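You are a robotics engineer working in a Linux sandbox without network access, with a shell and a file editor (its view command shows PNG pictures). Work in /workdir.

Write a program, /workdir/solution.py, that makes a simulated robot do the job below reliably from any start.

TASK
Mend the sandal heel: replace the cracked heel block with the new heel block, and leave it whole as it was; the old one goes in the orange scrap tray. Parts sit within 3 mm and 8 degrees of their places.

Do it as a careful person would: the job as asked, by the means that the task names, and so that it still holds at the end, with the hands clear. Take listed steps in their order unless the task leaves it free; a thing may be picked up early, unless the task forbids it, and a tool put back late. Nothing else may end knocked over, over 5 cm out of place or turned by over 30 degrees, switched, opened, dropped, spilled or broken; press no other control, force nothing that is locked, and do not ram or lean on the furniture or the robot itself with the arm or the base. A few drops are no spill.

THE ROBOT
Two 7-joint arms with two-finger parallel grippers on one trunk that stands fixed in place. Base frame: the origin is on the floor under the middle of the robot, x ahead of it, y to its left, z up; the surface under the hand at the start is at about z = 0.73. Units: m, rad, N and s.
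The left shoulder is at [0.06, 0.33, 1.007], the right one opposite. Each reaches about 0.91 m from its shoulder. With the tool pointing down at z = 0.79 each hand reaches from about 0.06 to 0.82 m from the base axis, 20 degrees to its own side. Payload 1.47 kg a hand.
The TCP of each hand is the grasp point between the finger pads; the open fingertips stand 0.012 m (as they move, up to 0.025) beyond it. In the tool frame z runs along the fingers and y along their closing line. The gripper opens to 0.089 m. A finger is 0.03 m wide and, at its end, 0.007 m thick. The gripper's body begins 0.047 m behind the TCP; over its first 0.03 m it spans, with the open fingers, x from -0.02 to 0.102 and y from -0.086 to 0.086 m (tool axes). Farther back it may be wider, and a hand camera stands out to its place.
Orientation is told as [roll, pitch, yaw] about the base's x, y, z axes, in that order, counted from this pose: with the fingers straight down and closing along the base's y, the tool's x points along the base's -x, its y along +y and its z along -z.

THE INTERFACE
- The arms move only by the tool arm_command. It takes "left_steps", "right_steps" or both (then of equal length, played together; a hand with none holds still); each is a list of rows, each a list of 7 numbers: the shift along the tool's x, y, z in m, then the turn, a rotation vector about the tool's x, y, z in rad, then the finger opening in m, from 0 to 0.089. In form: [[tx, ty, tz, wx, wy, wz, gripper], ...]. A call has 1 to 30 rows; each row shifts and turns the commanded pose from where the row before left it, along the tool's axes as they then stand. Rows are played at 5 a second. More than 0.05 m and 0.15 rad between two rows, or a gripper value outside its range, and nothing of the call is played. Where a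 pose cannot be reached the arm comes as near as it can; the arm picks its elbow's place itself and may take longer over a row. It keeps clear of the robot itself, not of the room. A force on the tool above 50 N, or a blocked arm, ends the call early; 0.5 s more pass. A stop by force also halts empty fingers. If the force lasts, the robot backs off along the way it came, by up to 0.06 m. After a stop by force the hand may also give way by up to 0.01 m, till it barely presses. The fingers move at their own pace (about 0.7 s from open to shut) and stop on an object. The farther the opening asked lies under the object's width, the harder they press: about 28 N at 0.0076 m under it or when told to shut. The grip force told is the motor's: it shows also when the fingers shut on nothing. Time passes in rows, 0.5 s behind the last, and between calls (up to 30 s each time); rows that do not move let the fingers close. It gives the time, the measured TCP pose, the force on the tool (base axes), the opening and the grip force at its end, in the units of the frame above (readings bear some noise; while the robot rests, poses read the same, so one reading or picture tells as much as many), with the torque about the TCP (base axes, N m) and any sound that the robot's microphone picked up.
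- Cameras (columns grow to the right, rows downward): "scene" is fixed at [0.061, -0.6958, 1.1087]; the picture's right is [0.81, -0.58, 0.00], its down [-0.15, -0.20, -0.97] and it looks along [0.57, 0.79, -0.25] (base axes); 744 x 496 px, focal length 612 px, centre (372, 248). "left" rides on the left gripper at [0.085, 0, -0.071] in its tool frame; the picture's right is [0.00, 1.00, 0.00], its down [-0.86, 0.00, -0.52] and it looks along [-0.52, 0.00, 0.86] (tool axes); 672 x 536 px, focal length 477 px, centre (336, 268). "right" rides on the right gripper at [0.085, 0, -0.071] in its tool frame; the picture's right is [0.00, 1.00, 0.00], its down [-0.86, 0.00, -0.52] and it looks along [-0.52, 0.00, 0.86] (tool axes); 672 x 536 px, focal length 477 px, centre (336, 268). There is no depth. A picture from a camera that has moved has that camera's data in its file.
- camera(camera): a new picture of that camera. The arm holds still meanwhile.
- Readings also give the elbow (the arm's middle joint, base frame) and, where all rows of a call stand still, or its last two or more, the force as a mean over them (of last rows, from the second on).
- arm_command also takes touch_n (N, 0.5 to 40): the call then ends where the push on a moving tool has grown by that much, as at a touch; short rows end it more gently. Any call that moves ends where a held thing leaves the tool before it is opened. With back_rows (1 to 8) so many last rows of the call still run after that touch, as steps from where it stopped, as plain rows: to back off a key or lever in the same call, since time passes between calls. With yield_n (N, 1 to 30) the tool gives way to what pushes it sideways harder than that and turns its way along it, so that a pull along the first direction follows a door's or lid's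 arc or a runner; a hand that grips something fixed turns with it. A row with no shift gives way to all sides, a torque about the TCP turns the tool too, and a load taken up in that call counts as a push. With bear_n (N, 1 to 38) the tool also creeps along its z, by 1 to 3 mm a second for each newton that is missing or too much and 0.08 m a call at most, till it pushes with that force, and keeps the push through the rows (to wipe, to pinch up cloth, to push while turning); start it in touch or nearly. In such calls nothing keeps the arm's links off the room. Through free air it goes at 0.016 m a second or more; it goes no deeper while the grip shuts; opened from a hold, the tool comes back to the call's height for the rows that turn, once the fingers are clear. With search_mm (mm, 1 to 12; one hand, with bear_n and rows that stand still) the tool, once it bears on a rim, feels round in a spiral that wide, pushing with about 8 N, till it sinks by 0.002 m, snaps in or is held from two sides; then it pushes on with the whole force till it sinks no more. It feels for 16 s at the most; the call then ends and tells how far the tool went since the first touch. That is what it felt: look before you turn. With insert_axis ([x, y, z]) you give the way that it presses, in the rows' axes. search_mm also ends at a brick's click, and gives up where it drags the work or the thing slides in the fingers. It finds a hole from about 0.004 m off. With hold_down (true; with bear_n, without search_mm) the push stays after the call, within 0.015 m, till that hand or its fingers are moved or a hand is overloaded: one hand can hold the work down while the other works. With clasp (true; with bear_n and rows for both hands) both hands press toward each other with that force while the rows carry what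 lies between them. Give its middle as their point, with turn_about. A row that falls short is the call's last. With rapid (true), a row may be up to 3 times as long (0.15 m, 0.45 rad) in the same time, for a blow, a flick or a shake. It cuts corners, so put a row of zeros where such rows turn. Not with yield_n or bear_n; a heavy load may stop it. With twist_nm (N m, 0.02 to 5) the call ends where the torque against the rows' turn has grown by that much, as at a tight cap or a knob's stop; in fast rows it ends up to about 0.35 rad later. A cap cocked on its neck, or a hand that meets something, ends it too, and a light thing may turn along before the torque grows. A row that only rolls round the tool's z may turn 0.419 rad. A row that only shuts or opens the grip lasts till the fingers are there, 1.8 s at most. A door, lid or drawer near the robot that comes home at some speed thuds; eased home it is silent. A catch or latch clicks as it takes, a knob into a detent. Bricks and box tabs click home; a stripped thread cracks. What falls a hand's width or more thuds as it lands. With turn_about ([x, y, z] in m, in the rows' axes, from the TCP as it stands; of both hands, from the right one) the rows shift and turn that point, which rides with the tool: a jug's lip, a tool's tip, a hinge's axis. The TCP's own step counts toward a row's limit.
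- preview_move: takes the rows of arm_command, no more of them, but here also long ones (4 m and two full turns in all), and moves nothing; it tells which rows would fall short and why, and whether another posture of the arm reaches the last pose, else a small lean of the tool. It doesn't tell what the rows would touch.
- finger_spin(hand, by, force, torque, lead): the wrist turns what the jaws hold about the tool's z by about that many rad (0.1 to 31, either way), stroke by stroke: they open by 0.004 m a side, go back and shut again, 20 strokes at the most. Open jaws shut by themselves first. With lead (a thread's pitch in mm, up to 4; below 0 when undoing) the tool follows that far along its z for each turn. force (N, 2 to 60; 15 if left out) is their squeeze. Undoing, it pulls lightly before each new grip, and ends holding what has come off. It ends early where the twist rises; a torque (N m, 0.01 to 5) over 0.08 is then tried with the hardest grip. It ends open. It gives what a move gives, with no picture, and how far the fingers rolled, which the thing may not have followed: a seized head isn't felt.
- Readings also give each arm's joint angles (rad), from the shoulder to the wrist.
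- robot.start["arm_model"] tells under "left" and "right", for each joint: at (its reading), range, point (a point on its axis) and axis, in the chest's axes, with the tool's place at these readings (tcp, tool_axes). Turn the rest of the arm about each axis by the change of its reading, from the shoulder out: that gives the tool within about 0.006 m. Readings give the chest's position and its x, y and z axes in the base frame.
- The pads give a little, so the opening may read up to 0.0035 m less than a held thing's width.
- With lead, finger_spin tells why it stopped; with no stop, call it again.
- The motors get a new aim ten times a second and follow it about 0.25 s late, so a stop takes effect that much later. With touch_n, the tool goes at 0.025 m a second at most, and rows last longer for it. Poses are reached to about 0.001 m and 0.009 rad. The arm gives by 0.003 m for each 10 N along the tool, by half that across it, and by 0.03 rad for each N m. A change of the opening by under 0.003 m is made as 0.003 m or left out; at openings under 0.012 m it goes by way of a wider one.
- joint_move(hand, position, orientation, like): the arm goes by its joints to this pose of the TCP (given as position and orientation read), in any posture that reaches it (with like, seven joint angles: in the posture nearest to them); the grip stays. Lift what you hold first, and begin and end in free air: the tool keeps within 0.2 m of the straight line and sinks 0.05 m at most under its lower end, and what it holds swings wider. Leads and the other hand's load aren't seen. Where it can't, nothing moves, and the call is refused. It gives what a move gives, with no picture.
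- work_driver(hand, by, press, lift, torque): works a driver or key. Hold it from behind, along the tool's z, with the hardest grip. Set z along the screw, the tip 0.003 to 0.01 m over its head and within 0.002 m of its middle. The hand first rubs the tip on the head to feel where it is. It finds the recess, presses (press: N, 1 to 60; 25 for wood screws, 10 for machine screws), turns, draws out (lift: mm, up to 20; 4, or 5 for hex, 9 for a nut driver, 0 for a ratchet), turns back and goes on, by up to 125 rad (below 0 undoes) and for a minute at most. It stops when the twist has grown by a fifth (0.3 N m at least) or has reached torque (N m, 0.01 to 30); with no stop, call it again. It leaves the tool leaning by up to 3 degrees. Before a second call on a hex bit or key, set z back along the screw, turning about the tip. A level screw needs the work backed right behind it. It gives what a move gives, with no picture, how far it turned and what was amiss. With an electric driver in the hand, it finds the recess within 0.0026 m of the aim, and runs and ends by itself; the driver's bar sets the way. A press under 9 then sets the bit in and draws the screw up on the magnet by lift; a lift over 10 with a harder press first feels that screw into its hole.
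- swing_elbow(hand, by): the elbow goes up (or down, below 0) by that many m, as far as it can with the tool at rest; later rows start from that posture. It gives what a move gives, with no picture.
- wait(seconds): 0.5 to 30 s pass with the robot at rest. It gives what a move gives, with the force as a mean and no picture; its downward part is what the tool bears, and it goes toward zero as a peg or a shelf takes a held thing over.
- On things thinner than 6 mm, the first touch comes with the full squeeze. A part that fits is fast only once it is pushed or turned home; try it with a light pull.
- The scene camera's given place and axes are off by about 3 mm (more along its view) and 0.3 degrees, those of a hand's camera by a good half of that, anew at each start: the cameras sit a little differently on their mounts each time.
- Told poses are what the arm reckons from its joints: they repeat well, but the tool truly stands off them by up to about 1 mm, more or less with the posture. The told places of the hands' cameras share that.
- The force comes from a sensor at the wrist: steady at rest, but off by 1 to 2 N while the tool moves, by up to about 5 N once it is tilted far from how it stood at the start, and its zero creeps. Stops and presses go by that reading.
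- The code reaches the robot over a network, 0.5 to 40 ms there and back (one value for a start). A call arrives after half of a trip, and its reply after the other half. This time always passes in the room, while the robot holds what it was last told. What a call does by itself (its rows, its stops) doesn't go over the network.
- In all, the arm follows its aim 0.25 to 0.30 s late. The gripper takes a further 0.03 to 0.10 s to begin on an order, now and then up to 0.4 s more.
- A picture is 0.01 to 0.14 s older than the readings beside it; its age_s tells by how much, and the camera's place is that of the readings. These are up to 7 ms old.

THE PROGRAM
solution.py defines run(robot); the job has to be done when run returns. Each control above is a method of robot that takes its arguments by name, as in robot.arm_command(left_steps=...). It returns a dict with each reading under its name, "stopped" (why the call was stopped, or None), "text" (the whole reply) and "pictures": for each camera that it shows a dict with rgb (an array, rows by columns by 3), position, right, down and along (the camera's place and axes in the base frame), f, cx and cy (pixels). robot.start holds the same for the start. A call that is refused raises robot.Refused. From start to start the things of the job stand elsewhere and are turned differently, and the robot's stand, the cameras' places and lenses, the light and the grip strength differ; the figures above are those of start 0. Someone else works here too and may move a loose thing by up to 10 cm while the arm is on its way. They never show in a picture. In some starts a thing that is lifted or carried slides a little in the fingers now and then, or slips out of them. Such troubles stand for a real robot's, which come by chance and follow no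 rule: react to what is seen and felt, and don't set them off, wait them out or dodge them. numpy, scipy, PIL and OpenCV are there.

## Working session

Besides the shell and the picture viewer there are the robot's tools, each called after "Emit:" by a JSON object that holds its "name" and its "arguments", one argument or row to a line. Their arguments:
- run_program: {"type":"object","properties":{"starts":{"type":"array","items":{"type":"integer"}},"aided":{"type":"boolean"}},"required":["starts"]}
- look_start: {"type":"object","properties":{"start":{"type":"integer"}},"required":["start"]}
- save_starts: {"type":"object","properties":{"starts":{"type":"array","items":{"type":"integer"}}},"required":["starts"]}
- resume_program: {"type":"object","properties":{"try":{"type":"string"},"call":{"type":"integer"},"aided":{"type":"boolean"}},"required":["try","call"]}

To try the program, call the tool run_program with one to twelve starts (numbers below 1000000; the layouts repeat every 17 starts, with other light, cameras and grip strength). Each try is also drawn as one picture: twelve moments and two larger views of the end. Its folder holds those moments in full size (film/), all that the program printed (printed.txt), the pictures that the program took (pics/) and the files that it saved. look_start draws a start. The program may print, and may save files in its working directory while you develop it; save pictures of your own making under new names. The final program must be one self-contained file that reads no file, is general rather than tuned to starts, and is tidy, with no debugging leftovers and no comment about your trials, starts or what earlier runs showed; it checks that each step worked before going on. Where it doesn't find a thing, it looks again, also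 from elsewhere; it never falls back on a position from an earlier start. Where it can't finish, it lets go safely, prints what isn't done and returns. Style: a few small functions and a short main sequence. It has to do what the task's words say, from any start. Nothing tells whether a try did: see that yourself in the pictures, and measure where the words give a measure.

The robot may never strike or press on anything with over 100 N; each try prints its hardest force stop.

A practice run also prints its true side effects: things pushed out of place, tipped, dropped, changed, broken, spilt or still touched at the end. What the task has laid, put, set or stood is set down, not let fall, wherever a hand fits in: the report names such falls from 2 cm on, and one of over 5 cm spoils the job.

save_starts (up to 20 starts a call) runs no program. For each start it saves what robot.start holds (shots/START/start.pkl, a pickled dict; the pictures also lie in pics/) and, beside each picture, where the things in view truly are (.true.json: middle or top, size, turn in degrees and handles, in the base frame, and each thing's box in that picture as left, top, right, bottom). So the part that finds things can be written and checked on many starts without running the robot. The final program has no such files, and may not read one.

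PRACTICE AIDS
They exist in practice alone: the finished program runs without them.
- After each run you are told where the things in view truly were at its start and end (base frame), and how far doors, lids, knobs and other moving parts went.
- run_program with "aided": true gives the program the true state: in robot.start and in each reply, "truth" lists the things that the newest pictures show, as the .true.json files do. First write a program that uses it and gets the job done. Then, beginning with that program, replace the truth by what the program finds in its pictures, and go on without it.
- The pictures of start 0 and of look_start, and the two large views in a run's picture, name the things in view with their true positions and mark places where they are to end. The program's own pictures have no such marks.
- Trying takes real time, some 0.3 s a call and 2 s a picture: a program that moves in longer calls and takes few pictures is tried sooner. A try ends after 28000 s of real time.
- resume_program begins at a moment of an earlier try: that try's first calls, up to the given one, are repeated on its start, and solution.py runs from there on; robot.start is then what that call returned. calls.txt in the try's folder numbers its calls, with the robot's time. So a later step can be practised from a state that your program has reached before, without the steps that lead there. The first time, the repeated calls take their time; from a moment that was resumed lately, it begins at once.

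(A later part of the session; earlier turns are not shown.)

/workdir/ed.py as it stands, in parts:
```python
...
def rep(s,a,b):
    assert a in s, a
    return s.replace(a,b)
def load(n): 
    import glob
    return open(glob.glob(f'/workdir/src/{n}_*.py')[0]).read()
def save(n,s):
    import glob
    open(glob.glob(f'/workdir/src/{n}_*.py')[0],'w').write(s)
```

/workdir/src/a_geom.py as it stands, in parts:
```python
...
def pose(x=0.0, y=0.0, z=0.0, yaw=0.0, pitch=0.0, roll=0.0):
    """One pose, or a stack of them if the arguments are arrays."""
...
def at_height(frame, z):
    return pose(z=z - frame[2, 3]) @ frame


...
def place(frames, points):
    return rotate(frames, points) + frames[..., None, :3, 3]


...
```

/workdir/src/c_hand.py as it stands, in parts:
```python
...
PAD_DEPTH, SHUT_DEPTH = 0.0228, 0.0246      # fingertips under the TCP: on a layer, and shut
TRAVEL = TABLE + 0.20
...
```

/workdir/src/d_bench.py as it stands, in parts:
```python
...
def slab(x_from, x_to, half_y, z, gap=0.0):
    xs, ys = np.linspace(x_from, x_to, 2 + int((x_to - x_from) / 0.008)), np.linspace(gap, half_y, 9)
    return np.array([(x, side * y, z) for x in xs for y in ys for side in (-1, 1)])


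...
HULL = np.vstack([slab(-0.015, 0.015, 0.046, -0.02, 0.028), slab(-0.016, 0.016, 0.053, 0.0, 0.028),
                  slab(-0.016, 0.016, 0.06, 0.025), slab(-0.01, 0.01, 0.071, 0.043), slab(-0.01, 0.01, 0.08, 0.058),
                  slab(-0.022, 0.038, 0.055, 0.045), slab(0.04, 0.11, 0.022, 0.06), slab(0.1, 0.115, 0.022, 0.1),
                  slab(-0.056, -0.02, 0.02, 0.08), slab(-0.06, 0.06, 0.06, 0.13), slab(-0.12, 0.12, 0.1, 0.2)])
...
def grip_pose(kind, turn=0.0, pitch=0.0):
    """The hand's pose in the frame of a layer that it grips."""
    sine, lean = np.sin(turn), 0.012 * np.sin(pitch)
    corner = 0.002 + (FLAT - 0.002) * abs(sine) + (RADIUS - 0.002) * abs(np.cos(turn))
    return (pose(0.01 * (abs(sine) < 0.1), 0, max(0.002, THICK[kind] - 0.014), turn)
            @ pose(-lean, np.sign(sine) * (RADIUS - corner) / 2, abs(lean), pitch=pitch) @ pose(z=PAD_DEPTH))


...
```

```bash
cd /workdir && cat src/e_job.py shim.py build.sh t15.py ed.py
```

```text
# ------------------------------------------------------- finding the parts

def survey(bench):
    """Find the tray, the heel and the new block."""
    middle = pose(0.62, 0.07, TABLE + 0.28, -np.pi / 2)
    views = [bench.look(bench.left, middle)] + bench.first_views
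    bench.tray = bench.search("scrap tray", see_tray, views, middle)
    bench.seat = bench.search("heel", lambda view: see_heel(view, bench.stack), views[:1], middle)
    bench.loose["new block"] = bench.search("new block", see_block, views, middle)


def over_heel(turn=0.0):
    return pose(z=0.112, yaw=turn) @ pose(x=0.01)


def touch_tip(bench):
    """Bring the left hand's shut fingers down on the middle of the tip; gives its height."""
    hand = bench.left
    hand.grip(0)
    hand.settle(bench.seat @ pose(z=HEEL_HEIGHT + SHUT_DEPTH + 0.007))
    if not hand.shift(-0.015, 0.001, touch=3):
        raise Stuck("the heel's tip can't be felt")
    return hand.pose[2, 3] - SHUT_DEPTH


def calibrate(bench):
    """See the heel from both ends and feel its height: that tells where the left camera truly sits."""
    hand, model = bench.left, heel_model(bench.stack)
    back, front = [bench.look(hand, bench.seat @ over_heel(turn)).track(model, bench.seat) for turn in (np.pi, 0.0)]
    bench.seat = at_height(front @ pose(*numbers(inv(front) @ back) / 2), bench.seat[2, 3])
    bench.heel_top = touch_tip(bench)
    bench.seat = at_height(bench.seat, bench.heel_top - HEEL_HEIGHT)
    hand.eye_shift = rotate(inv(hand.pose), bench.seat[:3, 3] - front[:3, 3])
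    hand.shift(0.03)


def look_at_heel(bench, viewpoint):
    """Measure anew where the heel stands. The bare spike is too thin to tell its distance."""
    model = heel_model(bench.stack)
    for _ in range(3):
        view = bench.look(bench.left, bench.seat @ viewpoint)
        seat = view.track(model, bench.seat, ("x", "y", "z") if bench.stack else ("x", "y"))
        log('   seat', len(bench.stack), fmt(seat), view.match(model, seat))
        if view.match(model, seat) > 0.45:
            bench.seat = seat
            break
        if bench.stack:
            bench.seat = bench.search("heel", lambda view: see_heel(view, bench.stack), [view], bench.seat)
    return view


def see_held(view, hand, kind):
    """Measure how the layer now sits in the fingers; tells whether it could be made out."""
    pads, layer = hand.pose @ pose(z=-PAD_DEPTH), pose(z=PAD_DEPTH) @ hand.held
    rim, model = moved(silhouette(kind), layer), moved(MODEL[kind], layer)
    for edges in (rim, model):
        edges[:, 0, 1] = edges[:, 0, 1].clip(0.0003 - hand.width / 2, hand.width / 2 - 0.0003)
    slides = pose_grid(x=span(0.005, 0.0007), z=span(0.006, 0.0007) - 0.002, pitch=span(0.27, 0.03))
    found = view.fit(model, view.best(np.vstack([rim, rim, model]), pads @ slides), ("x", "y", "z", "pitch"))
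    log('   held', kind, fmt(inv(pads) @ found), view.match(model, found))
    if view.match(model, found) < 0.45:
        return False
    hand.held = inv(hand.pose) @ found @ layer
    return True


def sits_on_heel(bench, kind):
    home = bench.seat @ pose(z=LEVEL[kind])
    view = bench.look(bench.left, bench.seat @ over_heel())
    layer = view.track(MODEL[kind], home)
    log('   sits', kind, fmt(inv(home) @ layer), view.match(MODEL[kind], layer))
    return view.match(MODEL[kind], layer) > 0.65 and norm((layer - home)[:3, 3]) < 0.004


def locate(bench, kind, spot):
    """See where a layer lies that was laid on a spot, or lost: on the heel, in the tray, on the table or astray."""
    near = bench.busy.pose if spot is None else spot
    bench.stack = [other for other in bench.stack if other != kind]
    bench.loose.pop(kind, None)
    if apart(near, bench.seat) < 0.04 and sits_on_heel(bench, kind):
        bench.stack.append(kind)
        return "heel"
    layer = None
    if spot is not None:
        view = bench.busy.look()
        layer = view.track(MODEL[kind], at_height(spot, TABLE + 0.002))
        log('   locate', kind, fmt(layer), view.match(MODEL[kind], layer))
        layer = at_height(layer, TABLE) if view.match(MODEL[kind], layer) > 0.7 else None
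    bench.loose[kind] = layer = bench.find_fallen(kind, near) if layer is None else layer
    if all(np.abs(inv(bench.tray) @ layer @ pose(z=THICK[kind] / 2))[:3, 3] < (0.045, 0.045, TRAY_RIM)):
        return "tray"
    return "table" if on_table(layer) else "astray"


# ----------------------------------------------------------- taking layers

GRIPS = list(itertools.product(np.radians(np.arange(0, 360, 30)), np.arange(-0.8, 0.7, 0.2)))


def on_table(layer):
    return layer[2, 3] < TABLE + 0.001


def grasp(hand, layer, grip):
    """Come down round a layer and take hold of it."""
    goal = layer @ grip
    hand.move(goal @ pose(z=0.02), 0.015)
    if hand.move(goal, 0.005, touch=6):
        raise Slipped
    hand.settle(goal)
    hand.grip(SQUEEZE)
    hand.held = inv(grip)
    hand.check_hold()


def carry_off(bench):
    """Take the layer that has just come off the spike away from the sandal."""
    bench.stack.pop()
    bench.left.move(at_height(bench.seat @ pose(-0.1, -0.11) @ inv(bench.left.held), TRAVEL))
    return bench.left


def pull_tip(bench):
    """Pull the gripped tip off while the right hand bears on the sole."""
    hand = bench.right
    spot = bench.seat @ pose(0.08, 0, 0.02)
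    hold = pose(*spot[:3, 3], hand.bearing(spot) + np.pi / 2, 0, -0.7) @ pose(z=SHUT_DEPTH)
    free = pose(z=0.02) @ bench.left.aim
    hand.opening = 0
    hand.travel(hold @ pose(z=0.12))
    hand.move(pose(z=0.025) @ hold, 0.015)
    try:
        if not hand.shift(-0.04, 0.002, touch=3):
            raise Stuck("the sole can't be felt")
        for force in (10, 22, 35):
            hand.press(force, hold_down=True)
            if not bench.left.move(free, 0.002, touch=force + 5):
                return carry_off(bench)
        raise Stuck("the tip doesn't come off")
    finally:
        hand.ease_off()
        hand.shift(0.025, 0.01)
        hand.move(hold @ pose(z=0.12))


def unstack(bench, kind):
    """Take the top layer off the spike and carry it clear of the sandal."""
    hand, turn = bench.left, np.pi if kind == "tip" else 0.0
    hand.opening = OPEN
    look_at_heel(bench, over_heel(turn))
    grasp(hand, bench.seat @ pose(z=LEVEL[kind]), grip_pose(kind, turn))
    if kind == "tip":
        return pull_tip(bench)
    if hand.shift(SPIKE_HEIGHT - LEVEL[kind] + 0.01, 0.005, touch=6):
        hand.shift(-0.06, 0.005, touch=10)
        raise Slipped
    return carry_off(bench)


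def can_deliver(bench, hand, held, goal):
    """Whether a layer that is held like this can be taken straight to its goal."""
    if goal == "heel":
        square = abs(np.sin(2 * numbers(inv(held))[3])) < 0.2 and held[2, 2] > 0.96
        return hand is bench.left and square and hand.can_reach(bench.seat @ pose(z=0.03) @ inv(held))
    return goal == "table" or hand.can_reach(pose(*bench.tray[:2, 3], TABLE + 0.04, hand.bearing(bench.tray)))


def choose_grip(bench, kind, goal):
    """The hand and grip with most room. Best are upright, untried ones that take the layer to its goal at once."""
    options = []
    for hand, (turn, pitch) in itertools.product(bench.hands, GRIPS):
        grip = grip_pose(kind, turn, pitch)
        frame = bench.loose[kind] @ grip
        if frame[2, 2] > 0.55 and abs(frame[2, 1]) < 0.4 and hand.can_reach(frame):
            tried = sum(apart(frame, old) < 0.02 and np.abs(frame - old).max() < 0.3 for old in bench.failed)
            cost = (0.005 * (abs(pitch) + np.arccos(min(frame[2, 2], 1))) + 0.001 * (turn > 0) + 0.001 * abs(np.sin(turn))
                    + 0.003 * abs(np.sin(2 * turn)) + 0.01 * tried - 0.008 * can_deliver(bench, hand, inv(grip), goal))
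            options.append((hand, grip, frame, cost))
    room = bench.clearance(kind, [option[2] for option in options]) if options else []
    merits = [(free - option[3], index) for index, (option, free) in enumerate(zip(options, room)) if free >= 0]
    if not merits:
        raise Stuck(f"there is no room to take the {kind}")
    log('   grip', kind, options[max(merits)[1]][0].side, fmt(options[max(merits)[1]][1]), room[max(merits)[1]])
    return options[max(merits)[1]][:2]


def pick_up(bench, kind, goal):
    """Take a loose layer."""
    hand, grip = choose_grip(bench, kind, goal)
    layer = bench.loose[kind]
    bench.failed.append(layer @ grip)
    hand.opening = OPEN
    view = bench.look(hand, pose(z=0.06) @ layer @ grip)
    seen = view.track(MODEL[kind], layer)
    log('   pick', kind, fmt(seen), view.match(MODEL[kind], seen))
    if view.match(MODEL[kind], seen) > 0.6:
        layer = at_height(seen, TABLE) if on_table(layer) else seen
    elif on_table(layer):
        raise Slipped
    grasp(hand, layer, grip)
    if hand.move(pose(z=0.025) @ hand.aim @ pose(z=0.025), 0.015, touch=None if on_table(layer) else 8):
        raise Slipped
    del bench.loose[kind], bench.failed[-1]
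    return hand


def turn_over(bench):
    """Pass the tip from the left hand to the right one, which takes it from the other face."""
    giver, taker = bench.hands
    bench.go(giver, pose(0.42, 0.02, TABLE + 0.28, 0, -0.8, -np.pi / 2))
    see_held(giver.look(), giver, "tip")
    tip = giver.pose @ giver.held @ flipped("tip")
    facing = pose(0, 0, 0, 0, 0.8, np.pi / 2)
    grip = max((grip_pose("tip", turn) for turn in QUARTERS), key=lambda grip: np.trace(inv(facing) @ tip @ grip))
    taker.opening = OPEN
    taker.travel(tip @ grip @ pose(z=0.08))
    grasp(taker, tip, grip)
    giver.grip(OPEN)
    giver.move(giver.aim @ pose(z=0.08))
    return taker


# ----------------------------------------------------------- laying layers

def set_down(bench, hand, spot):
    """Lower the held layer onto a spot until it rests, and let go of it."""
    bench.go(hand, pose(z=0.04) @ spot @ inv(hand.held))
    if hand.shift(-0.028, 0.005, touch=4):
        bench.bare &= ~around(spot, 0.04)
    elif not hand.shift(-0.025, 0.002, touch=3):
        raise Stuck("nothing bears the layer that is being set down")
    hand.grip(OPEN)
    hand.shift(0.06, 0.015)
    return spot


def park(bench, hand, kind, wish):
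    """Lay the held layer on bare table, near the place wished for."""
    room = CELL * ndimage.distance_transform_edt(bench.bare & (bench.relief(kind) <= TABLE))
    points = GRID[::4, ::4][room[::4, ::4] > 0.07]
    points = points[np.argsort(norm((points - wish[:3, 3]) * (1, 4 if wish is RELAY else 1, 0), axis=1))[:200]]
    for turn in QUARTERS if len(points) else ():
        spots = pose(*points.T, numbers(wish)[3] + turn)
        for spot, free in zip(spots, bench.clearance(kind, spots @ inv(hand.held))):
            if free > 0.012 and hand.can_reach(spot @ inv(hand.held)):
                return set_down(bench, hand, spot)
    raise Stuck(f"there is no room to lay the {kind} down")


def scrap(bench, hand):
    """Lay the held layer in the tray, and see that the tray has stayed put."""
    def find_tray():
        view = bench.look(hand, pose(*bench.tray[:2, 3], TRAVEL + 0.07, hand.bearing(bench.tray)))
        bench.tray = bench.search("scrap tray", see_tray, [view], bench.tray)

    find_tray()
    spot = min(bench.tray @ pose(yaw=QUARTERS), key=lambda at: abs(hand.twist(at @ inv(hand.held))))
    set_down(bench, hand, spot)
    find_tray()
    return spot


def line_up(bench, kind):
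    """See the held layer and the spike in one picture, and bring the one just over the other."""
    hand = bench.left
    clear = pose(z=SPIKE_HEIGHT + 0.02) @ inv(hand.held)
    if not see_held(look_at_heel(bench, pose(*(-0.03 * clear[:2, 0])) @ clear), hand, kind):
        return False
    ready = bench.seat @ pose(z=SPIKE_HEIGHT + 0.005) @ inv(hand.held)
    hand.move(at_height(hand.aim, ready[2, 3] + 0.01))
    hand.settle(ready)
    return True


def thread(bench, kind):
    """Let the held layer down the spike, feeling along its slot where it hangs; tells whether the spike went in."""
    hand = bench.left
    along, idle = bench.seat[:3, 0], hand.force

    def sink(force, slide=0.0):
        for _ in range(4):
            before = hand.pose[2, 3]
            hand.press(force, slide * along)
            slide, height = 0.0, (inv(bench.seat) @ hand.pose @ hand.held)[2, 3]
            log('   short', round(height - LEVEL[kind], 4))
            if before - hand.pose[2, 3] < 0.002 or height < LEVEL[kind] + 0.002:
                break
        return height

    entered = max(SPIKE_HEIGHT - 0.007, LEVEL[kind] + 0.003)
    height = sink(4)
    way = 1 if (hand.force - idle) @ along > 0 else -1
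    for slide in (1, 1, 1, -3, -1, -1, -1):
        if height > entered:
            height = sink(5, 0.0006 * way * slide)
    if LEVEL[kind] + 0.004 < height < entered:
        height = sink(10)
    hand.ease_off()
    return height < entered


def mount(bench, kind):
    """Put the held layer on the spike. If it won't go, lay it down to be taken afresh."""
    hand = bench.left
    if kind == "tip" and shows_pocket(hand.look(), hand.pose @ hand.held):
        return park(bench, turn_over(bench), kind, RELAY)
    hand.heard = ""
    for _ in range(3):
        if line_up(bench, kind):
            if thread(bench, kind):
                hand.grip(OPEN)
                return bench.seat
            bench.seat = at_height(bench.seat, (hand.pose @ hand.held)[2, 3] - SPIKE_HEIGHT)
            hand.shift(0.012, 0.003, touch=5)
    return park(bench, hand, kind, bench.seat @ ASIDE)


# ----------------------------------------------------------------- the job

def bring(bench, kind, goal):
    """Get a layer to the heel, the tray or the table, wherever it is and whatever befalls it."""
    for _ in range(12):
        try:
            hand = unstack(bench, kind) if kind in bench.stack else pick_up(bench, kind, goal)
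            if not can_deliver(bench, hand, hand.held, goal):
                spot = park(bench, hand, kind, RELAY)
            elif goal == "table":
                spot = park(bench, hand, kind, bench.seat @ ASIDE)
            else:
                spot = mount(bench, kind) if goal == "heel" else scrap(bench, hand)
        except (Slipped, Blocked) as trouble:
            log('SLIPPED', kind, repr(trouble))
            spot = let_go(bench, kind)
        if locate(bench, kind, spot) == goal:
            return
    raise Stuck(f"the {kind} can't be brought to the {goal}")


def let_go(bench, kind):
    """Empty the hands after a mishap; gives the spot where the layer was laid, if one still held it."""
    for hand in bench.hands:
        if hand.held is not None and kind not in bench.stack:
            with contextlib.suppress(Slipped):
                return park(bench, hand, kind, RELAY)
    bench.busy.grip(OPEN)
    return None


def press_tip_home(bench):
    """Press on the tip ever harder until it snaps, then feel that the heel is as low as it was."""
    hand = bench.left
    touch_tip(bench)
    for force in (14, 20, 26, 32, 38, 42, 46):
        if "snap" in hand.heard:
            break
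        if force <= MOST_BEARING:
            hand.press(force)
        else:
            hand.play([pose(z=-0.0004)] * 3)
    hand.ease_off()
    hand.shift(0.015, 0.01)
    proud = touch_tip(bench) - bench.heel_top
    log('   top', proud)
    if proud > (0.001 if "snap" in hand.heard else 0.0004):
        raise Stuck("the tip doesn't snap home")


def run(robot):
    bench = Bench(robot)
    to_do = [("tip", "table"), ("lift", "table"), ("trim", "table"), ("old block", "tray"),
             ("new block", "heel"), ("trim", "heel"), ("lift", "heel"), ("tip", "heel")]
    try:
        survey(bench)
        calibrate(bench)
        log('   calib', fmt(bench.seat), bench.left.eye_shift)
        while to_do:
            bring(bench, *to_do[0])
            del to_do[0]
        press_tip_home(bench)
    except (Stuck, robot.Refused) as trouble:
        log(_tb.format_exc())
        print(f"Stopped: {trouble}. Not done:", *(f"{kind} to the {goal}," for kind, goal in to_do), "tip pressed home.")
        with contextlib.suppress(Stuck, robot.Refused):
            let_go(bench, to_do[0][0] if to_do else "tip")
    for hand in bench.hands:
        with contextlib.suppress(Stuck, Slipped, robot.Refused):
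            hand.retire()


# ---- practice shim
import json as _json, traceback as _tb, inspect as _insp
_LOG=open('log.txt','w')
def log(*a): print(*a,file=_LOG,flush=True)
def fmt(f):
    if f is None: return 'None'
    n=numbers(f); return '[%.1f %.1f %.1f | %.1f %.1f %.1f]'%(*(n[:3]*1000),*np.degrees(n[3:]))
class Spy:
    def __init__(s,r): s.r=r; s.start=r.start; s.Refused=r.Refused; s.n=0; s.last=r.start; s.shots=[]; s.truth=r.start.get('truth')
    def who(s): return '>'.join([f.function for f in _insp.stack(0)[2:9] if f.filename.endswith('solution.py') and f.function not in('play','_run','run','f')][::-1])
    def __getattr__(s,name):
        def f(**k):
            rep=getattr(s.r,name)(**k); s.n+=1
            if name=='camera':
                c=k['camera']; s.truth=rep.get('truth')
                s.shots.append(dict(n=s.n,cam=c,who=s.who(),truth=s.truth,pos=s.last.get(c+'_position'),ori=s.last.get(c+'_orientation'),width=s.last.get(c+'_grip_width'),eye=list(map(float,rep['pictures'][c]['position']))))
                _json.dump(s.shots,open('shots.json','w'))
                log(s.n,'PIC',c,s.who(),' '.join('%s%s/%d/%d'%(t['name'].replace('heel ','')[:4],[round(c*1000) for c in t['centre']],t['yaw'],t['tilt']) for t in (s.truth or []) if t['name'] in('heel tip','heel lift','heel trim','new heel block','cracked heel block','lasted sandal','scrap tray')).replace(', ',','))
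            elif 'time_s' in rep:
                s.last=rep; h='left' if ('left_steps' in k or k.get('hand')=='left') else 'right'
                ex=[l for l in rep['text'].split('\n') if not l.startswith(('time_s','left_','right_','chest','left joints','right joints','stops so far')) and 'changed by as much' not in l]
                log(s.n,'t%.0f'%rep['time_s'],h[0].upper(),s.who(),len(k.get(h+'_steps',[])),{a:b for a,b in k.items() if 'steps' not in a and a!='insert_axis'} or '',rep[h+'_position'],rep[h+'_orientation'],'F',rep[h+'_contact_force'],'w',rep[h+'_grip_width'],'el',round(rep[h+'_elbow'][2],2),'j7',rep[h+'_joint angles'][6],'STOP:'+rep['stopped'][:70] if rep['stopped'] else '',ex or '')
            else: log(s.n,name,rep['text'])
            return rep
        return f
np.set_printoptions(precision=4,suppress=True,linewidth=200)
_run=run
def run(robot):
    try: _run(Spy(robot))
    except Exception as e: log(_tb.format_exc()); print('FAILED',repr(e))
cd /workdir && cat src/*.py shim.py > solution.py && python3 -m py_compile solution.py && wc -l solution.py
from dev import *
from scipy.spatial import cKDTree
H=np.vstack([HULL[HULL[:,2]<0.15],slab(-.06,.06,.06,.19),slab(-.06,.06,.06,.25)])
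for x in (.61,.71):
  for y in (.08,.23):
    seat=pose(x,y,.818,-np.pi/2); spot=seat@pose(.08,0,.02); b=np.arctan2(spot[1,3]+.33,x-.06)
    R=cKDTree(place(pose(*spot[:3,3],b+np.pi/2,0,-.7)@pose(z=SHUT_DEPTH),H[(H[:,2]>0.03)]))
    a=seat@pose(z=.0623)@grip_pose('tip',np.pi); e=at_height(seat@pose(-.1,-.11)@grip_pose('tip',np.pi),TRAVEL)
    print(x,y,[round(1000*R.query(place(a+(e-a)*t,H))[0].min()) for t in np.linspace(0,1,9)])
def cut(s,a,b,new):
    i=s.index(a); j=s.index(b,i) if b else len(s); return s[:i]+new+s[j:]
def rep(s,a,b):
    assert a in s, a
    return s.replace(a,b)
def load(n): 
    import glob
    return open(glob.glob(f'/workdir/src/{n}_*.py')[0]).read()
def save(n,s):
    import glob
    open(glob.glob(f'/workdir/src/{n}_*.py')[0],'w').write(s)
```

```bash
cd /workdir && cat > t15.py <<'E'
from dev import *
from scipy.spatial import cKDTree
H=np.vstack([HULL[HULL[:,2]<0.15],slab(-.06,.06,.06,.19),slab(-.06,.06,.06,.25)])
for tgt,zz in (((-.1,-.11),TRAVEL),((-.11,-.06),TRAVEL),((-.12,-.08),TRAVEL),((-.12,-.03),TRAVEL)):
 print(tgt)
 for x in (.61,.71):
  for y in (.08,.23):
    seat=pose(x,y,.818,-np.pi/2); spot=seat@pose(.08,0,.02); b=np.arctan2(spot[1,3]+.33,x-.06)
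    R=cKDTree(place(pose(*spot[:3,3],b+np.pi/2,0,-.7)@pose(z=SHUT_DEPTH),H[(H[:,2]>0.03)]))
    a=seat@pose(z=.0623)@grip_pose('tip',np.pi); e=at_height(seat@pose(*tgt)@grip_pose('tip',np.pi),zz)
    print(x,y,[round(1000*R.query(place(a+(e-a)*t,H))[0].min()) for t in np.linspace(0,1,9)])
E
cat dev.py; python3 t15.py; cat sum.py; cat exp_drop.py
```

```text
import json,pickle,glob,time,sys
from PIL import Image
exec(''.join(open(f).read() for f in sorted(glob.glob('/workdir/src/*.py'))))
np.set_printoptions(precision=4,suppress=True,linewidth=200)
def pic(path):
    j=json.load(open(path+'.json')); j['rgb']=np.array(Image.open(path+'.png').convert('RGB')); return j
def overlay(v,items,scale=2,crop=None):
    im=cv2.resize(np.clip(255*(v.rgb/255)**0.8,0,255).astype(np.uint8),None,fx=scale,fy=scale,interpolation=cv2.INTER_CUBIC)
    for m,f in items:
        px,ac,sh=v.draw(m,f)
        for p in px[sh]: cv2.circle(im,tuple(np.round(((p+0.5)*scale-0.5)*16).astype(int)),20,(255,0,0),-1,cv2.LINE_AA,4)
    if crop:
        c=((px[sh].mean(0)+0.5)*scale).astype(int); h=crop*scale//2
        im=np.pad(im,((h,h),(h,h),(0,0)))[max(c[1],0):max(c[1],0)+2*h,max(c[0],0):max(c[0],0)+2*h]
    return im
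def true_pose(t):
    return pose(*t['centre'][:2],t['foot_top_z'][0],np.radians(t['yaw']))@pose(0.002)
def fmt(f):
    n=numbers(f); return '[%.1f %.1f %.1f | %.1f %.1f %.1f]'%(*(n[:3]*1000),*np.degrees(n[3:]))
def log(*a): print(*a)
NAMES={'heel tip':'tip','heel lift':'lift','heel trim':'trim','new heel block':'new block','cracked heel block':'old block'}
import re,os
def shots(run):
    if not os.path.exists(f'{run}/shots.json'): return
    S=json.load(open(f'{run}/shots.json'))
    files=sorted(f[:-4] for f in glob.glob(f'{run}/pics/*.png') if not os.path.basename(f).startswith('000'))
    m=re.search(r'   (?:seat|calib) \[[^\]]*\] \[([^\]]*)\]',open(f'{run}/log.txt').read())
    es=np.array(m.group(1).split(),float) if m else np.zeros(3)
    tc={c:np.median(pic(f'{run}/pics/000_{c}')['rgb'][:180].reshape(-1,3),0) for c in('left','right')}
    for s,f in zip(S,files):
        s['file']=f
        if s['cam']=='scene': continue
        s['hand']=pose(*s['pos'],*s['ori'][::-1])@pose(yaw=np.pi)
        s['T']={NAMES.get(t['name'],t['name']):t for t in s['truth'] or []}
        s['view']=lambda s=s:View(pic(s['file']),tc[s['cam']],rotate(s['hand'],es if s['cam']=='left' else np.zeros(3)))
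        yield s
def held_kind(s):
    if not 0.044<s['width']<0.056: return None
    tipp=(s['hand']@pose(z=-0.019))[:3,3]
    c=[(norm((np.array(t['centre'])-tipp)*(.3,.3,1)),k) for k,t in s['T'].items() if k in THICK]
    return min(c)[1] if c and min(c)[0]<0.015 else None
(-0.1, -0.11)
0.61 0.08 [19, 17, 11, 17, 29, 42, 59, 69, 79]
0.61 0.23 [28, 31, 30, 34, 46, 59, 72, 82, 93]
0.71 0.08 [16, 12, 6, 11, 23, 38, 54, 63, 74]
0.71 0.23 [25, 24, 21, 26, 38, 51, 65, 76, 86]
(-0.11, -0.06)
0.61 0.08 [19, 22, 22, 24, 35, 48, 62, 76, 90]
0.61 0.23 [28, 35, 40, 45, 54, 66, 79, 93, 107]
0.71 0.08 [16, 17, 15, 16, 28, 42, 56, 70, 84]
0.71 0.23 [25, 29, 32, 36, 45, 57, 71, 85, 99]
(-0.12, -0.08)
0.61 0.08 [19, 21, 19, 25, 39, 54, 69, 83, 93]
0.61 0.23 [28, 35, 38, 45, 56, 71, 86, 101, 111]
0.71 0.08 [16, 16, 12, 18, 33, 48, 64, 77, 87]
0.71 0.23 [25, 28, 29, 35, 48, 63, 78, 92, 103]
(-0.12, -0.03)
0.61 0.08 [19, 25, 30, 35, 44, 57, 71, 85, 100]
0.61 0.23 [28, 39, 46, 55, 65, 77, 90, 104, 118]
0.71 0.08 [16, 20, 22, 26, 36, 50, 64, 79, 94]
0.71 0.23 [25, 32, 39, 46, 55, 67, 81, 95, 109]
import sys,re,glob
for f in sorted(sum([glob.glob(f'runs/{r}*/log.txt') for r in sys.argv[1:]],[])):
    o=f.split('/')[1][4:].replace('start','s')+':'
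    for l in open(f):
        w=l.split()
        if l.startswith('   held'): o+=' '+w[1][:3]+'('+w[-1][1:4]+')'
        elif l.startswith('   short'): o+='%.0f,'%(float(w[1])*1000)
        elif l.startswith('   sits'): o+='[%s %s]'%(l.split('[')[1].split()[2],w[-1][1:4])
        elif l.startswith('SLIPPED'): o+=' SLIP-'+w[1]
        elif 'heard: snap' in l: o+=' snap'+(re.search(r"bear_n': (\d+)",l) or [0,'?'])[1]
        elif 'heard: pop' in l: o+=' pop'+(re.search(r"touch_n': (\d+)",l) or [0,'?'])[1]
        elif l.startswith('   top'): o+=' top%.1f'%(float(w[1])*1000)
        elif l.startswith('NOTE'): o+=' '+l[5:].strip()
        elif re.match(r'[\w<>.]*(Stuck|Error|Refused)',l): o+=' '+l.strip()[:90]
    print(o)
NM={'tip':'heel tip','lift':'heel lift','trim':'heel trim','new block':'new heel block','old block':'cracked heel block'}
def _run(robot):
    bench=Bench(robot); survey(bench); calibrate(bench); L=bench.left
    log('   calib', fmt(bench.seat), bench.left.eye_shift)
    rng=np.random.default_rng(int(L.table_colour.sum()*7+robot.start['left_position'][0]*1e4))
    for kind in ('new block','tip','lift','trim','old block'):
        try:
            hand=unstack(bench,kind) if kind in bench.stack else pick_up(bench,kind,'heel')
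            if hand is not L or hand.held[0,0]<0.5 and hand.held[0,0]>-0.5: hand.grip(OPEN); continue
            a=rng.uniform(0,6.28); r=rng.uniform(0.015,0.07)
            g=bench.seat@pose(r*np.cos(a),r*np.sin(a),SPIKE_HEIGHT+rng.uniform(0.015,0.05),rng.uniform(-.3,.3),rng.uniform(-.15,.1),rng.uniform(-.15,.15))@inv(L.held)
            bench.go(L,g); L.grip(WIDE)
        except Slipped: log('SLIPPED',kind); L.grip(WIDE)
        t=[]
        for dx in (-0.06,0.07):
            for dy in (-0.04,0.04):
                at=pose(*(bench.seat[:2,3]+(dx,-0.02)),TABLE+0.35)
                bench.look(L,at@pose(yaw=L.bearing(at),pitch=-0.3)@pose(-0.085,dy,-0.071))
                t+=[t for t in robot.truth if t['name']==NM[kind]]
        if t:
            c=place(inv(bench.seat),np.array([t[0]['centre']]))[0]
            log('NOTE',kind,np.round((c+(0,0,SEAT_HEIGHT))*1000).astype(int),'tilt',t[0]['tilt'])
            if c[2]>0 and (norm(c[:2])<0.05 or kind=='new block'): return
        else: log('NOTE',kind,'unseen')
```

```bash
cd /workdir && python3 - <<'E'
from ed import *
s=load('e'); s=rep(s,"bench.seat @ pose(-0.1, -0.11) @","bench.seat @ pose(-0.115, -0.045) @"); save('e',s)
E
./build.sh; cat slips.py; ls runs | tail -30
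```

```text
1062 solution.py
import sys,re,glob
for f in sorted(sum([glob.glob(f'runs/{r}*/log.txt') for r in sys.argv[1:]],[])):
    L=open(f).read().split('\n')
    for i,l in enumerate(L):
        if l.startswith('SLIPPED'):
            key={'old':'crac','new':'new '}.get(l.split()[1],l.split()[1])
            print('==',f.split('/')[1],l)
            prev=[x for x in L[:i] if re.match(r'\d+ t',x)][-2:]
            for x in prev: print('  ',re.sub(r' F \[.*?\]| el .* j7 \S+|bring>|\[-?0\.\d+, -?0\.\d+, -?\d\.\d+\] (?=F)','',x)[:250])
            for x in L[i:]:
                m=re.search(key+r'\[[^\]]*\]/-?\d+/\d+',x)
                if m: print('   ->',x.split()[0],m.group(0)); break
013_start14
013_start16
013_start28
013_start30
013_start32
013_start7
014_start14
014_start7
015_start10
015_start16
015_start2
015_start28
015_start30
015_start32
015_start5
015_start9
016_start35
016_start43
017_start36
017_start37
017_start38
017_start40
017_start41
017_start44
017_start46
017_start47
017_start48
017_start49
018_start14
018_start5
```

Emit:
{"name": "run_program", "arguments": {
  "starts": [3,10,17,18,19,21],
  "aided": true
}}

```text
start 3: the program ran to its end; ended at 365 s after 265 calls; force stops 0; side effects: none; picture: runs/019_start3/film.png
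truly, at the start (base frame, m): new heel block middle [0.398, 0.127, 0.743], turned 169.0 degrees; heel trim middle [0.66, 0.082, 0.848], turned -90.0 degrees; heel lift middle [0.66, 0.082, 0.856], turned -90.0 degrees; heel tip middle [0.66, 0.082, 0.865], turned -90.0 degrees; cracked heel block middle [0.66, 0.082, 0.831], turned -90.0 degrees; orange scrap tray top [0.62, -0.245, 0.734], turned -90.0 degrees; scrap tray middle [0.62, -0.245, 0.745], turned -90.0 degrees; lasted sandal middle [0.66, -0.008, 0.804], turned -90.0 degrees; heeling cradle middle [0.66, -0.005, 0.777], turned -90.0 degrees
truly, at the end (base frame, m): new heel block middle [0.66, 0.083, 0.831], turned -90.0 degrees; heel trim middle [0.66, 0.083, 0.848], turned -90.0 degrees; heel lift middle [0.66, 0.083, 0.856], turned -90.0 degrees; heel tip middle [0.66, 0.083, 0.865], turned -90.0 degrees; cracked heel block middle [0.616, -0.247, 0.747], turned 0.0 degrees; figure seven slug middle [0.58, 0.355, 0.742], turned -90.0 degrees; keeper plate middle [0.575, 0.497, 0.734], turned -90.0 degrees; letter i slug middle [0.58, 0.305, 0.742], turned -90.0 degrees; letter r slug middle [0.64, 0.355, 0.742], turned -90.0 degrees; letter l slug middle [0.64, 0.305, 0.742], turned -90.0 degrees; scrap tray middle [0.62, -0.245, 0.745], turned -90.0 degrees; type holder middle [0.721, 0.497, 0.753], turned -90.0 degrees; thumb nut middle [0.705, 0.36, 0.738], turned 180.0 degrees; thumb nut middle [0.705, 0.3, 0.738], turned 180.0 degrees

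start 10: the program ran to its end; ended at 420 s after 298 calls; force stops 0; side effects: none; picture: runs/019_start10/film.png
truly, at the start (base frame, m): new heel block middle [0.483, 0.226, 0.743], turned 138.0 degrees; heel trim middle [0.66, 0.082, 0.848], turned -90.0 degrees; heel lift middle [0.66, 0.082, 0.856], turned -90.0 degrees; heel tip middle [0.66, 0.082, 0.865], turned -90.0 degrees; cracked heel block middle [0.66, 0.082, 0.831], turned -90.0 degrees; orange scrap tray top [0.62, -0.245, 0.734], turned -90.0 degrees; letter i slug middle [0.58, 0.305, 0.742], turned -90.0 degrees; figure seven slug middle [0.58, 0.355, 0.742], turned -90.0 degrees; letter l slug middle [0.64, 0.305, 0.742], turned -90.0 degrees; letter r slug middle [0.64, 0.355, 0.742], turned -90.0 degrees
truly, at the end (base frame, m): new heel block middle [0.661, 0.083, 0.831], turned -90.0 degrees; heel trim middle [0.66, 0.083, 0.848], turned -90.0 degrees; heel lift middle [0.661, 0.083, 0.856], turned -91.0 degrees; heel tip middle [0.66, 0.083, 0.865], turned -89.0 degrees; cracked heel block middle [0.619, -0.245, 0.747], turned 1.0 degrees; orange scrap tray top [0.62, -0.245, 0.734], turned -90.0 degrees; figure seven slug middle [0.58, 0.355, 0.742], turned -90.0 degrees; keeper plate middle [0.575, 0.497, 0.734], turned -90.0 degrees; letter i slug middle [0.58, 0.305, 0.742], turned -90.0 degrees; letter r slug middle [0.64, 0.355, 0.742], turned -90.0 degrees; letter l slug middle [0.64, 0.305, 0.742], turned -90.0 degrees; scrap tray middle [0.62, -0.245, 0.745], turned -90.0 degrees; letter a slug middle [0.58, 0.64, 0.742], turned -90.0 degrees; type holder middle [0.721, 0.497, 0.753], turned -90.0 degrees; thumb nut middle [0.705, 0.36, 0.738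], turned 180.0 degrees; letter p slug middle [0.58, 0.69, 0.742], turned -90.0 degrees

start 17: the program ran to its end; ended at 401 s after 316 calls; force stops 0; side effects: none; picture: runs/019_start17/film.png
truly, at the start (base frame, m): new heel block middle [0.738, -0.175, 0.743], turned -158.0 degrees; heel trim middle [0.61, 0.082, 0.848], turned -90.0 degrees; heel lift middle [0.61, 0.082, 0.856], turned -90.0 degrees; heel tip middle [0.61, 0.082, 0.865], turned -90.0 degrees; cracked heel block middle [0.61, 0.082, 0.831], turned -90.0 degrees; orange scrap tray top [0.57, -0.245, 0.734], turned -90.0 degrees; letter p slug middle [0.53, 0.69, 0.742], turned -90.0 degrees; letter a slug middle [0.53, 0.64, 0.742], turned -90.0 degrees; figure three slug middle [0.59, 0.69, 0.742], turned -90.0 degrees; letter a slug middle [0.59, 0.64, 0.742], turned -90.0 degrees; keeper plate middle [0.525, 0.497, 0.734], turned -90.0 degrees; figure four slug middle [0.65, 0.665, 0.742], turned -90.0 degrees; scrap tray middle [0.57, -0.245, 0.745], turned -90.0 degrees; lasted sandal middle [0.61, -0.008, 0.804], turned -90.0 degrees; type holder middle [0.671, 0.497, 0.753], turned -90.0 degrees; heeling cradle middle [0.61, -0.005, 0.777], turned -90.0 degrees
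truly, at the end (base frame, m): new heel block middle [0.738, -0.175, 0.743], turned -158.0 degrees; heel lift middle [0.444, -0.019, 0.734], turned -80.0 degrees; heel tip middle [0.51, 0.222, 0.734], turned -90.0 degrees; cracked heel block middle [0.308, 0.21, 0.743], turned 0.0 degrees; orange scrap tray top [0.57, -0.245, 0.734], turned -90.0 degrees; figure seven slug middle [0.53, 0.355, 0.742], turned -90.0 degrees; keeper plate middle [0.525, 0.497, 0.734], turned -90.0 degrees; letter i slug middle [0.53, 0.305, 0.742], turned -90.0 degrees; letter r slug middle [0.59, 0.355, 0.742], turned -90.0 degrees; letter l slug middle [0.59, 0.305, 0.742], turned -90.0 degrees; type holder middle [0.671, 0.497, 0.753], turned -90.0 degrees; scrap tray middle [0.57, -0.245, 0.745], turned -90.0 degrees; letter a slug middle [0.53, 0.64, 0.742], turned -90.0 degrees; thumb nut middle [0.655, 0.36, 0.738], turned 180.0 degrees; thumb nut middle [0.655, 0.3, 0.738], turned 180.0 degrees; letter a slug middle [0.59, 0.64, 0.742], turned -90.0 degrees
Stopped: the old block can't be brought to the tray. Not done: old block to the tray, new block to the heel, trim to the heel, lift to the heel, tip to the heel, tip pressed home.

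start 18: the program ran to its end; ended at 434 s after 316 calls; force stops 0; side effects: none; picture: runs/019_start18/film.png
truly, at the start (base frame, m): new heel block middle [0.596, 0.12, 0.743], turned 28.0 degrees; heel trim middle [0.71, 0.182, 0.848], turned -90.0 degrees; heel lift middle [0.71, 0.182, 0.856], turned -90.0 degrees; heel tip middle [0.71, 0.182, 0.865], turned -90.0 degrees; cracked heel block middle [0.71, 0.182, 0.831], turned -90.0 degrees; orange scrap tray top [0.67, -0.145, 0.734], turned -90.0 degrees; scrap tray middle [0.67, -0.145, 0.745], turned -90.0 degrees; letter i slug middle [0.63, 0.405, 0.742], turned -90.0 degrees
truly, at the end (base frame, m): new heel block middle [0.711, 0.182, 0.831], turned -90.0 degrees; heel trim middle [0.711, 0.182, 0.848], turned -91.0 degrees; heel lift middle [0.71, 0.182, 0.856], turned -90.0 degrees; heel tip middle [0.711, 0.183, 0.865], turned -89.0 degrees; cracked heel block middle [0.668, -0.145, 0.747], turned -1.0 degrees; letter i slug middle [0.63, 0.405, 0.742], turned -90.0 degrees; figure seven slug middle [0.63, 0.455, 0.742], turned -90.0 degrees; letter l slug middle [0.69, 0.405, 0.742], turned -90.0 degrees; letter r slug middle [0.69, 0.455, 0.742], turned -90.0 degrees; keeper plate middle [0.625, 0.597, 0.734], turned -90.0 degrees; thumb nut middle [0.755, 0.4, 0.738], turned 180.0 degrees; thumb nut middle [0.755, 0.46, 0.738], turned 180.0 degrees

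start 19: the program ran to its end; ended at 366 s after 268 calls; force stops 0; side effects: none; picture: runs/019_start19/film.png
truly, at the start (base frame, m): new heel block middle [0.536, 0.259, 0.743], turned 115.0 degrees; heel trim middle [0.61, 0.133, 0.848], turned -90.0 degrees; heel lift middle [0.61, 0.133, 0.856], turned -90.0 degrees; heel tip middle [0.61, 0.133, 0.865], turned -90.0 degrees; cracked heel block middle [0.61, 0.132, 0.831], turned -90.0 degrees; orange scrap tray top [0.57, -0.195, 0.734], turned -90.0 degrees; scrap tray middle [0.57, -0.195, 0.745], turned -90.0 degrees; lasted sandal middle [0.61, 0.042, 0.804], turned -90.0 degrees; heeling cradle middle [0.61, 0.045, 0.777], turned -90.0 degrees
truly, at the end (base frame, m): new heel block middle [0.61, 0.133, 0.831], turned -90.0 degrees; heel trim middle [0.61, 0.133, 0.848], turned -90.0 degrees; heel lift middle [0.61, 0.133, 0.856], turned -90.0 degrees; heel tip middle [0.61, 0.133, 0.865], turned -90.0 degrees; figure seven slug middle [0.53, 0.405, 0.742], turned -90.0 degrees; letter i slug middle [0.53, 0.355, 0.742], turned -90.0 degrees; keeper plate middle [0.525, 0.547, 0.734], turned -90.0 degrees; letter r slug middle [0.59, 0.405, 0.742], turned -90.0 degrees; letter l slug middle [0.59, 0.355, 0.742], turned -90.0 degrees; thumb nut middle [0.655, 0.41, 0.738], turned -180.0 degrees; type holder middle [0.671, 0.547, 0.753], turned -90.0 degrees; thumb nut middle [0.655, 0.35, 0.738], turned -180.0 degrees; scrap tray middle [0.57, -0.195, 0.745], turned -90.0 degrees

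start 21: the program ran to its end; ended at 428 s after 317 calls; force stops 0; side effects: none; picture: runs/019_start21/film.png
truly, at the start (base frame, m): new heel block middle [0.532, 0.118, 0.743], turned -65.0 degrees; heel trim middle [0.66, 0.182, 0.848], turned -90.0 degrees; heel lift middle [0.66, 0.182, 0.856], turned -90.0 degrees; heel tip middle [0.66, 0.182, 0.865], turned -90.0 degrees; cracked heel block middle [0.66, 0.182, 0.831], turned -90.0 degrees; orange scrap tray top [0.62, -0.145, 0.734], turned -90.0 degrees; lasted sandal middle [0.66, 0.092, 0.804], turned -90.0 degrees; scrap tray middle [0.62, -0.145, 0.745], turned -90.0 degrees; letter i slug middle [0.58, 0.405, 0.742], turned -90.0 degrees; figure seven slug middle [0.58, 0.455, 0.742], turned -90.0 degrees
truly, at the end (base frame, m): new heel block middle [0.661, 0.182, 0.831], turned -90.0 degrees; heel trim middle [0.661, 0.183, 0.848], turned -90.0 degrees; heel lift middle [0.66, 0.182, 0.856], turned -90.0 degrees; heel tip middle [0.66, 0.183, 0.865], turned -89.0 degrees; cracked heel block middle [0.618, -0.143, 0.747], turned 0.0 degrees; letter i slug middle [0.58, 0.405, 0.742], turned -90.0 degrees; figure seven slug middle [0.58, 0.455, 0.742], turned -90.0 degrees; letter l slug middle [0.64, 0.405, 0.742], turned -90.0 degrees; letter r slug middle [0.64, 0.455, 0.742], turned -90.0 degrees; keeper plate middle [0.575, 0.597, 0.734], turned -90.0 degrees; thumb nut middle [0.705, 0.4, 0.738], turned 180.0 degrees; thumb nut middle [0.705, 0.46, 0.738], turned 180.0 degrees; type holder middle [0.721, 0.597, 0.753], turned -90.0 degrees; scrap tray middle [0.62, -0.145, 0.745], turned -90.0 degrees
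```

```bash
cd /workdir && python3 sum.py 019; python3 slips.py 019_start17 | head -60; grep -n "SLIPPED\|sighting\|grip \|locate\|   pick" runs/019_start17/log.txt | grep -v "PIC\| L \| R " | head -70
```

```text
s10: pop15 new(.87)35,18,2,[0.2 .89] SLIP-trim tri(.90)9,-0,[-0.1 .89] lif(.87)1,[0.1 .88] tip(.62)3,0,[1.2 .96] snap26 top-0.5
s17: pop15 SLIP-lift SLIP-old SLIP-old <run_path>.Stuck: the old block can't be brought to the tray
s18: pop15 SLIP-old new(.79)35,19,2,[-0.4 .88] tri(.87)9,0,[0.7 .90] lif(.77)10,4,-2,[-1.7 .88] tip(.74)4,4,4,4,4,4,4,4,4, tip(.83)1,[0.7 .96] snap26 top-0.1
s19: pop15 new(.83)38,22,7,0,[0.3 .90] tri(.86)12,-0,[0.4 .89] lif(.74)3,0,[1.6 .87] tip(.63)1,[1.6 .96] snap20 top0.0
s21: pop15 SLIP-tip new(.83)35,18,2,-0,[-0.1 .91] tri(.88)20,19,19,20,8,-2,[-1.7 .91] lif(.69)5,-2,[-0.8 .89] tip(.68)2,[0.5 .97] snap32 top-0.2
s3: pop15 new(.86)36,18,2,[0.3 .88] tri(.89)11,-1,[-0.0 .87] lif(.78)3,-0,[1.1 .88] tip(.58)2,2,[1.2 .96] snap20 top0.0
== 019_start17 SLIPPED lift Slipped()
   56 t97 L unstack>carry_off>move 5  [0.5645, 0.1862, 0.9304] F [-0.1, -0.4, -0.4] w 0.0499  
   57 t99 L park>set_down>go>travel>move 6  [0.4504, -0.0102, 0.9314] F [0.1, -0.1, -0.3] w 0.0391 STOP:stopped in row 6 (left hand): the held thing left the tool; the comman ['heard: thud', 'stopped in row 6 (left hand): the held thing left the tool; t
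   -> 61 lift[444,-19,734]/-80/0
== 019_start17 SLIPPED old block Slipped()
   131 t188 L pick_up>grasp>settle>move 1  [0.3784, 0.2504, 0.7668] F [-0.1, 0.0, 0.1] w 0.066  
   132 t189 L pick_up>grasp>grip 1  [0.3785, 0.2502, 0.7668] F [0.2, 0.0, -0.1] w 0.0391  
   -> 137 crac[364,337,743]/-3/0
== 019_start17 SLIPPED old block Slipped()
   186 t252 L pick_up>grasp>grip 1  [0.3674, 0.2495, 0.7654] F [0.1, -0.1, 0.5] w 0.048  
   187 t254 L pick_up>move 4  [0.3671, 0.2492, 0.8151] F [0.2, 0.1, 0.0] w 0.0387 STOP:stopped in row 4 (left hand): the held thing left the tool; the comman ['stopped in row 4 (left hand): the held thing left the tool; the commanded pose is now the mea
   -> 192 crac[365,263,743]/-1/0
48:   locate tip [509.8 219.2 730.0 | -90.1 -0.0 0.0] 0.9233861198587014
62:SLIPPED lift Slipped()
70:   sighting lift 1.87 [443.4 -20.6 731.4 | -80.5 -0.0 0.0]
92:   locate trim [690.2 219.6 731.1 | -90.1 -0.0 0.0] 0.9740228176041915
112:   locate old block [370.1 250.1 730.4 | -0.2 -0.0 0.0] 0.9612286011126061
113:   grip old block left [7.9 0.0 36.7 | 0.0 -11.5 0.0] 0.015
119:   pick old block [370.0 250.0 730.3 | -0.2 -0.0 0.0] 0.9486889947993656
134:   locate old block [370.6 250.5 730.5 | -0.2 -0.0 0.0] 0.9475743012854198
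135:   grip old block left [7.9 0.0 36.7 | 0.0 -11.5 0.0] 0.015
141:   pick old block [370.7 250.5 730.1 | -0.1 -0.0 0.0] 0.9487890033773809
148:SLIPPED old block Slipped()
157:   sighting old block 1.79 [365.2 336.8 730.0 | -2.9 0.2 0.2]
158:   grip old block left [10.0 0.0 34.8 | 0.0 -0.0 0.0] 0.015
163:   pick old block [365.1 336.8 730.1 | -3.2 -0.0 0.0] 0.9574240225701592
178:   locate old block [370.4 250.3 730.3 | 0.2 -0.0 0.0] 0.9582785387531313
179:   grip old block left [-2.0 0.0 34.8 | -90.0 -0.0 0.0] 0.015
185:   pick old block [370.5 250.4 730.4 | 0.2 -0.0 0.0] 0.9543952230982871
200:   locate old block [369.6 250.1 730.4 | 0.4 -0.0 0.0] 0.9575095430935118
201:   grip old block left [-2.0 0.0 34.8 | -90.0 -0.0 0.0] 0.015
207:   pick old block [369.3 249.8 730.4 | 0.2 -0.0 0.0] 0.9554233844208829
213:SLIPPED old block Slipped()
222:   sighting old block 1.67 [366.3 263.3 729.8 | -1.4 1.3 0.4]
223:   grip old block left [12.1 0.0 36.7 | 0.0 11.5 0.0] 0.015
228:   pick old block [366.9 262.9 730.4 | -1.3 -0.0 0.0] 0.963763125517116
243:   locate old block [330.2 230.5 730.3 | 0.1 -0.0 0.0] 0.9632450027964488
244:   grip old block left [10.0 0.0 34.8 | 0.0 -0.0 0.0] 0.015
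250:   pick old block [330.5 230.8 730.5 | -0.1 -0.0 0.0] 0.9591540707160906
266:   locate old block [319.2 219.1 730.3 | -0.1 -0.0 0.0] 0.9620371116223044
267:   grip old block left [10.0 0.0 34.8 | 0.0 -0.0 0.0] 0.015
273:   pick old block [319.2 219.0 730.0 | -0.1 -0.0 0.0] 0.960290676520889
291:   locate old block [320.6 220.9 730.4 | -0.1 -0.0 0.0] 0.9572306758454617
292:   grip old block left [10.0 0.0 34.8 | 0.0 -0.0 0.0] 0.015
298:   pick old block [320.6 220.9 730.4 | -0.0 -0.0 0.0] 0.9587586809200401
313:   locate old block [310.4 210.0 730.5 | -0.1 -0.0 0.0] 0.9574270220291747
314:   grip old block left [7.9 0.0 36.7 | 0.0 -11.5 0.0] 0.015
320:   pick old block [310.6 210.1 730.4 | -0.1 -0.0 0.0] 0.9585158698409598
335:   locate old block [310.0 210.1 730.2 | -0.1 -0.0 0.0] 0.9516296051492276
336:   grip old block left [7.9 0.0 36.7 | 0.0 -11.5 0.0] 0.015
342:   pick old block [310.5 210.1 730.4 | -0.2 -0.0 0.0] 0.9485898089692819
357:   locate old block [310.6 209.8 730.3 | -0.2 -0.0 0.0] 0.9511654497138757
```

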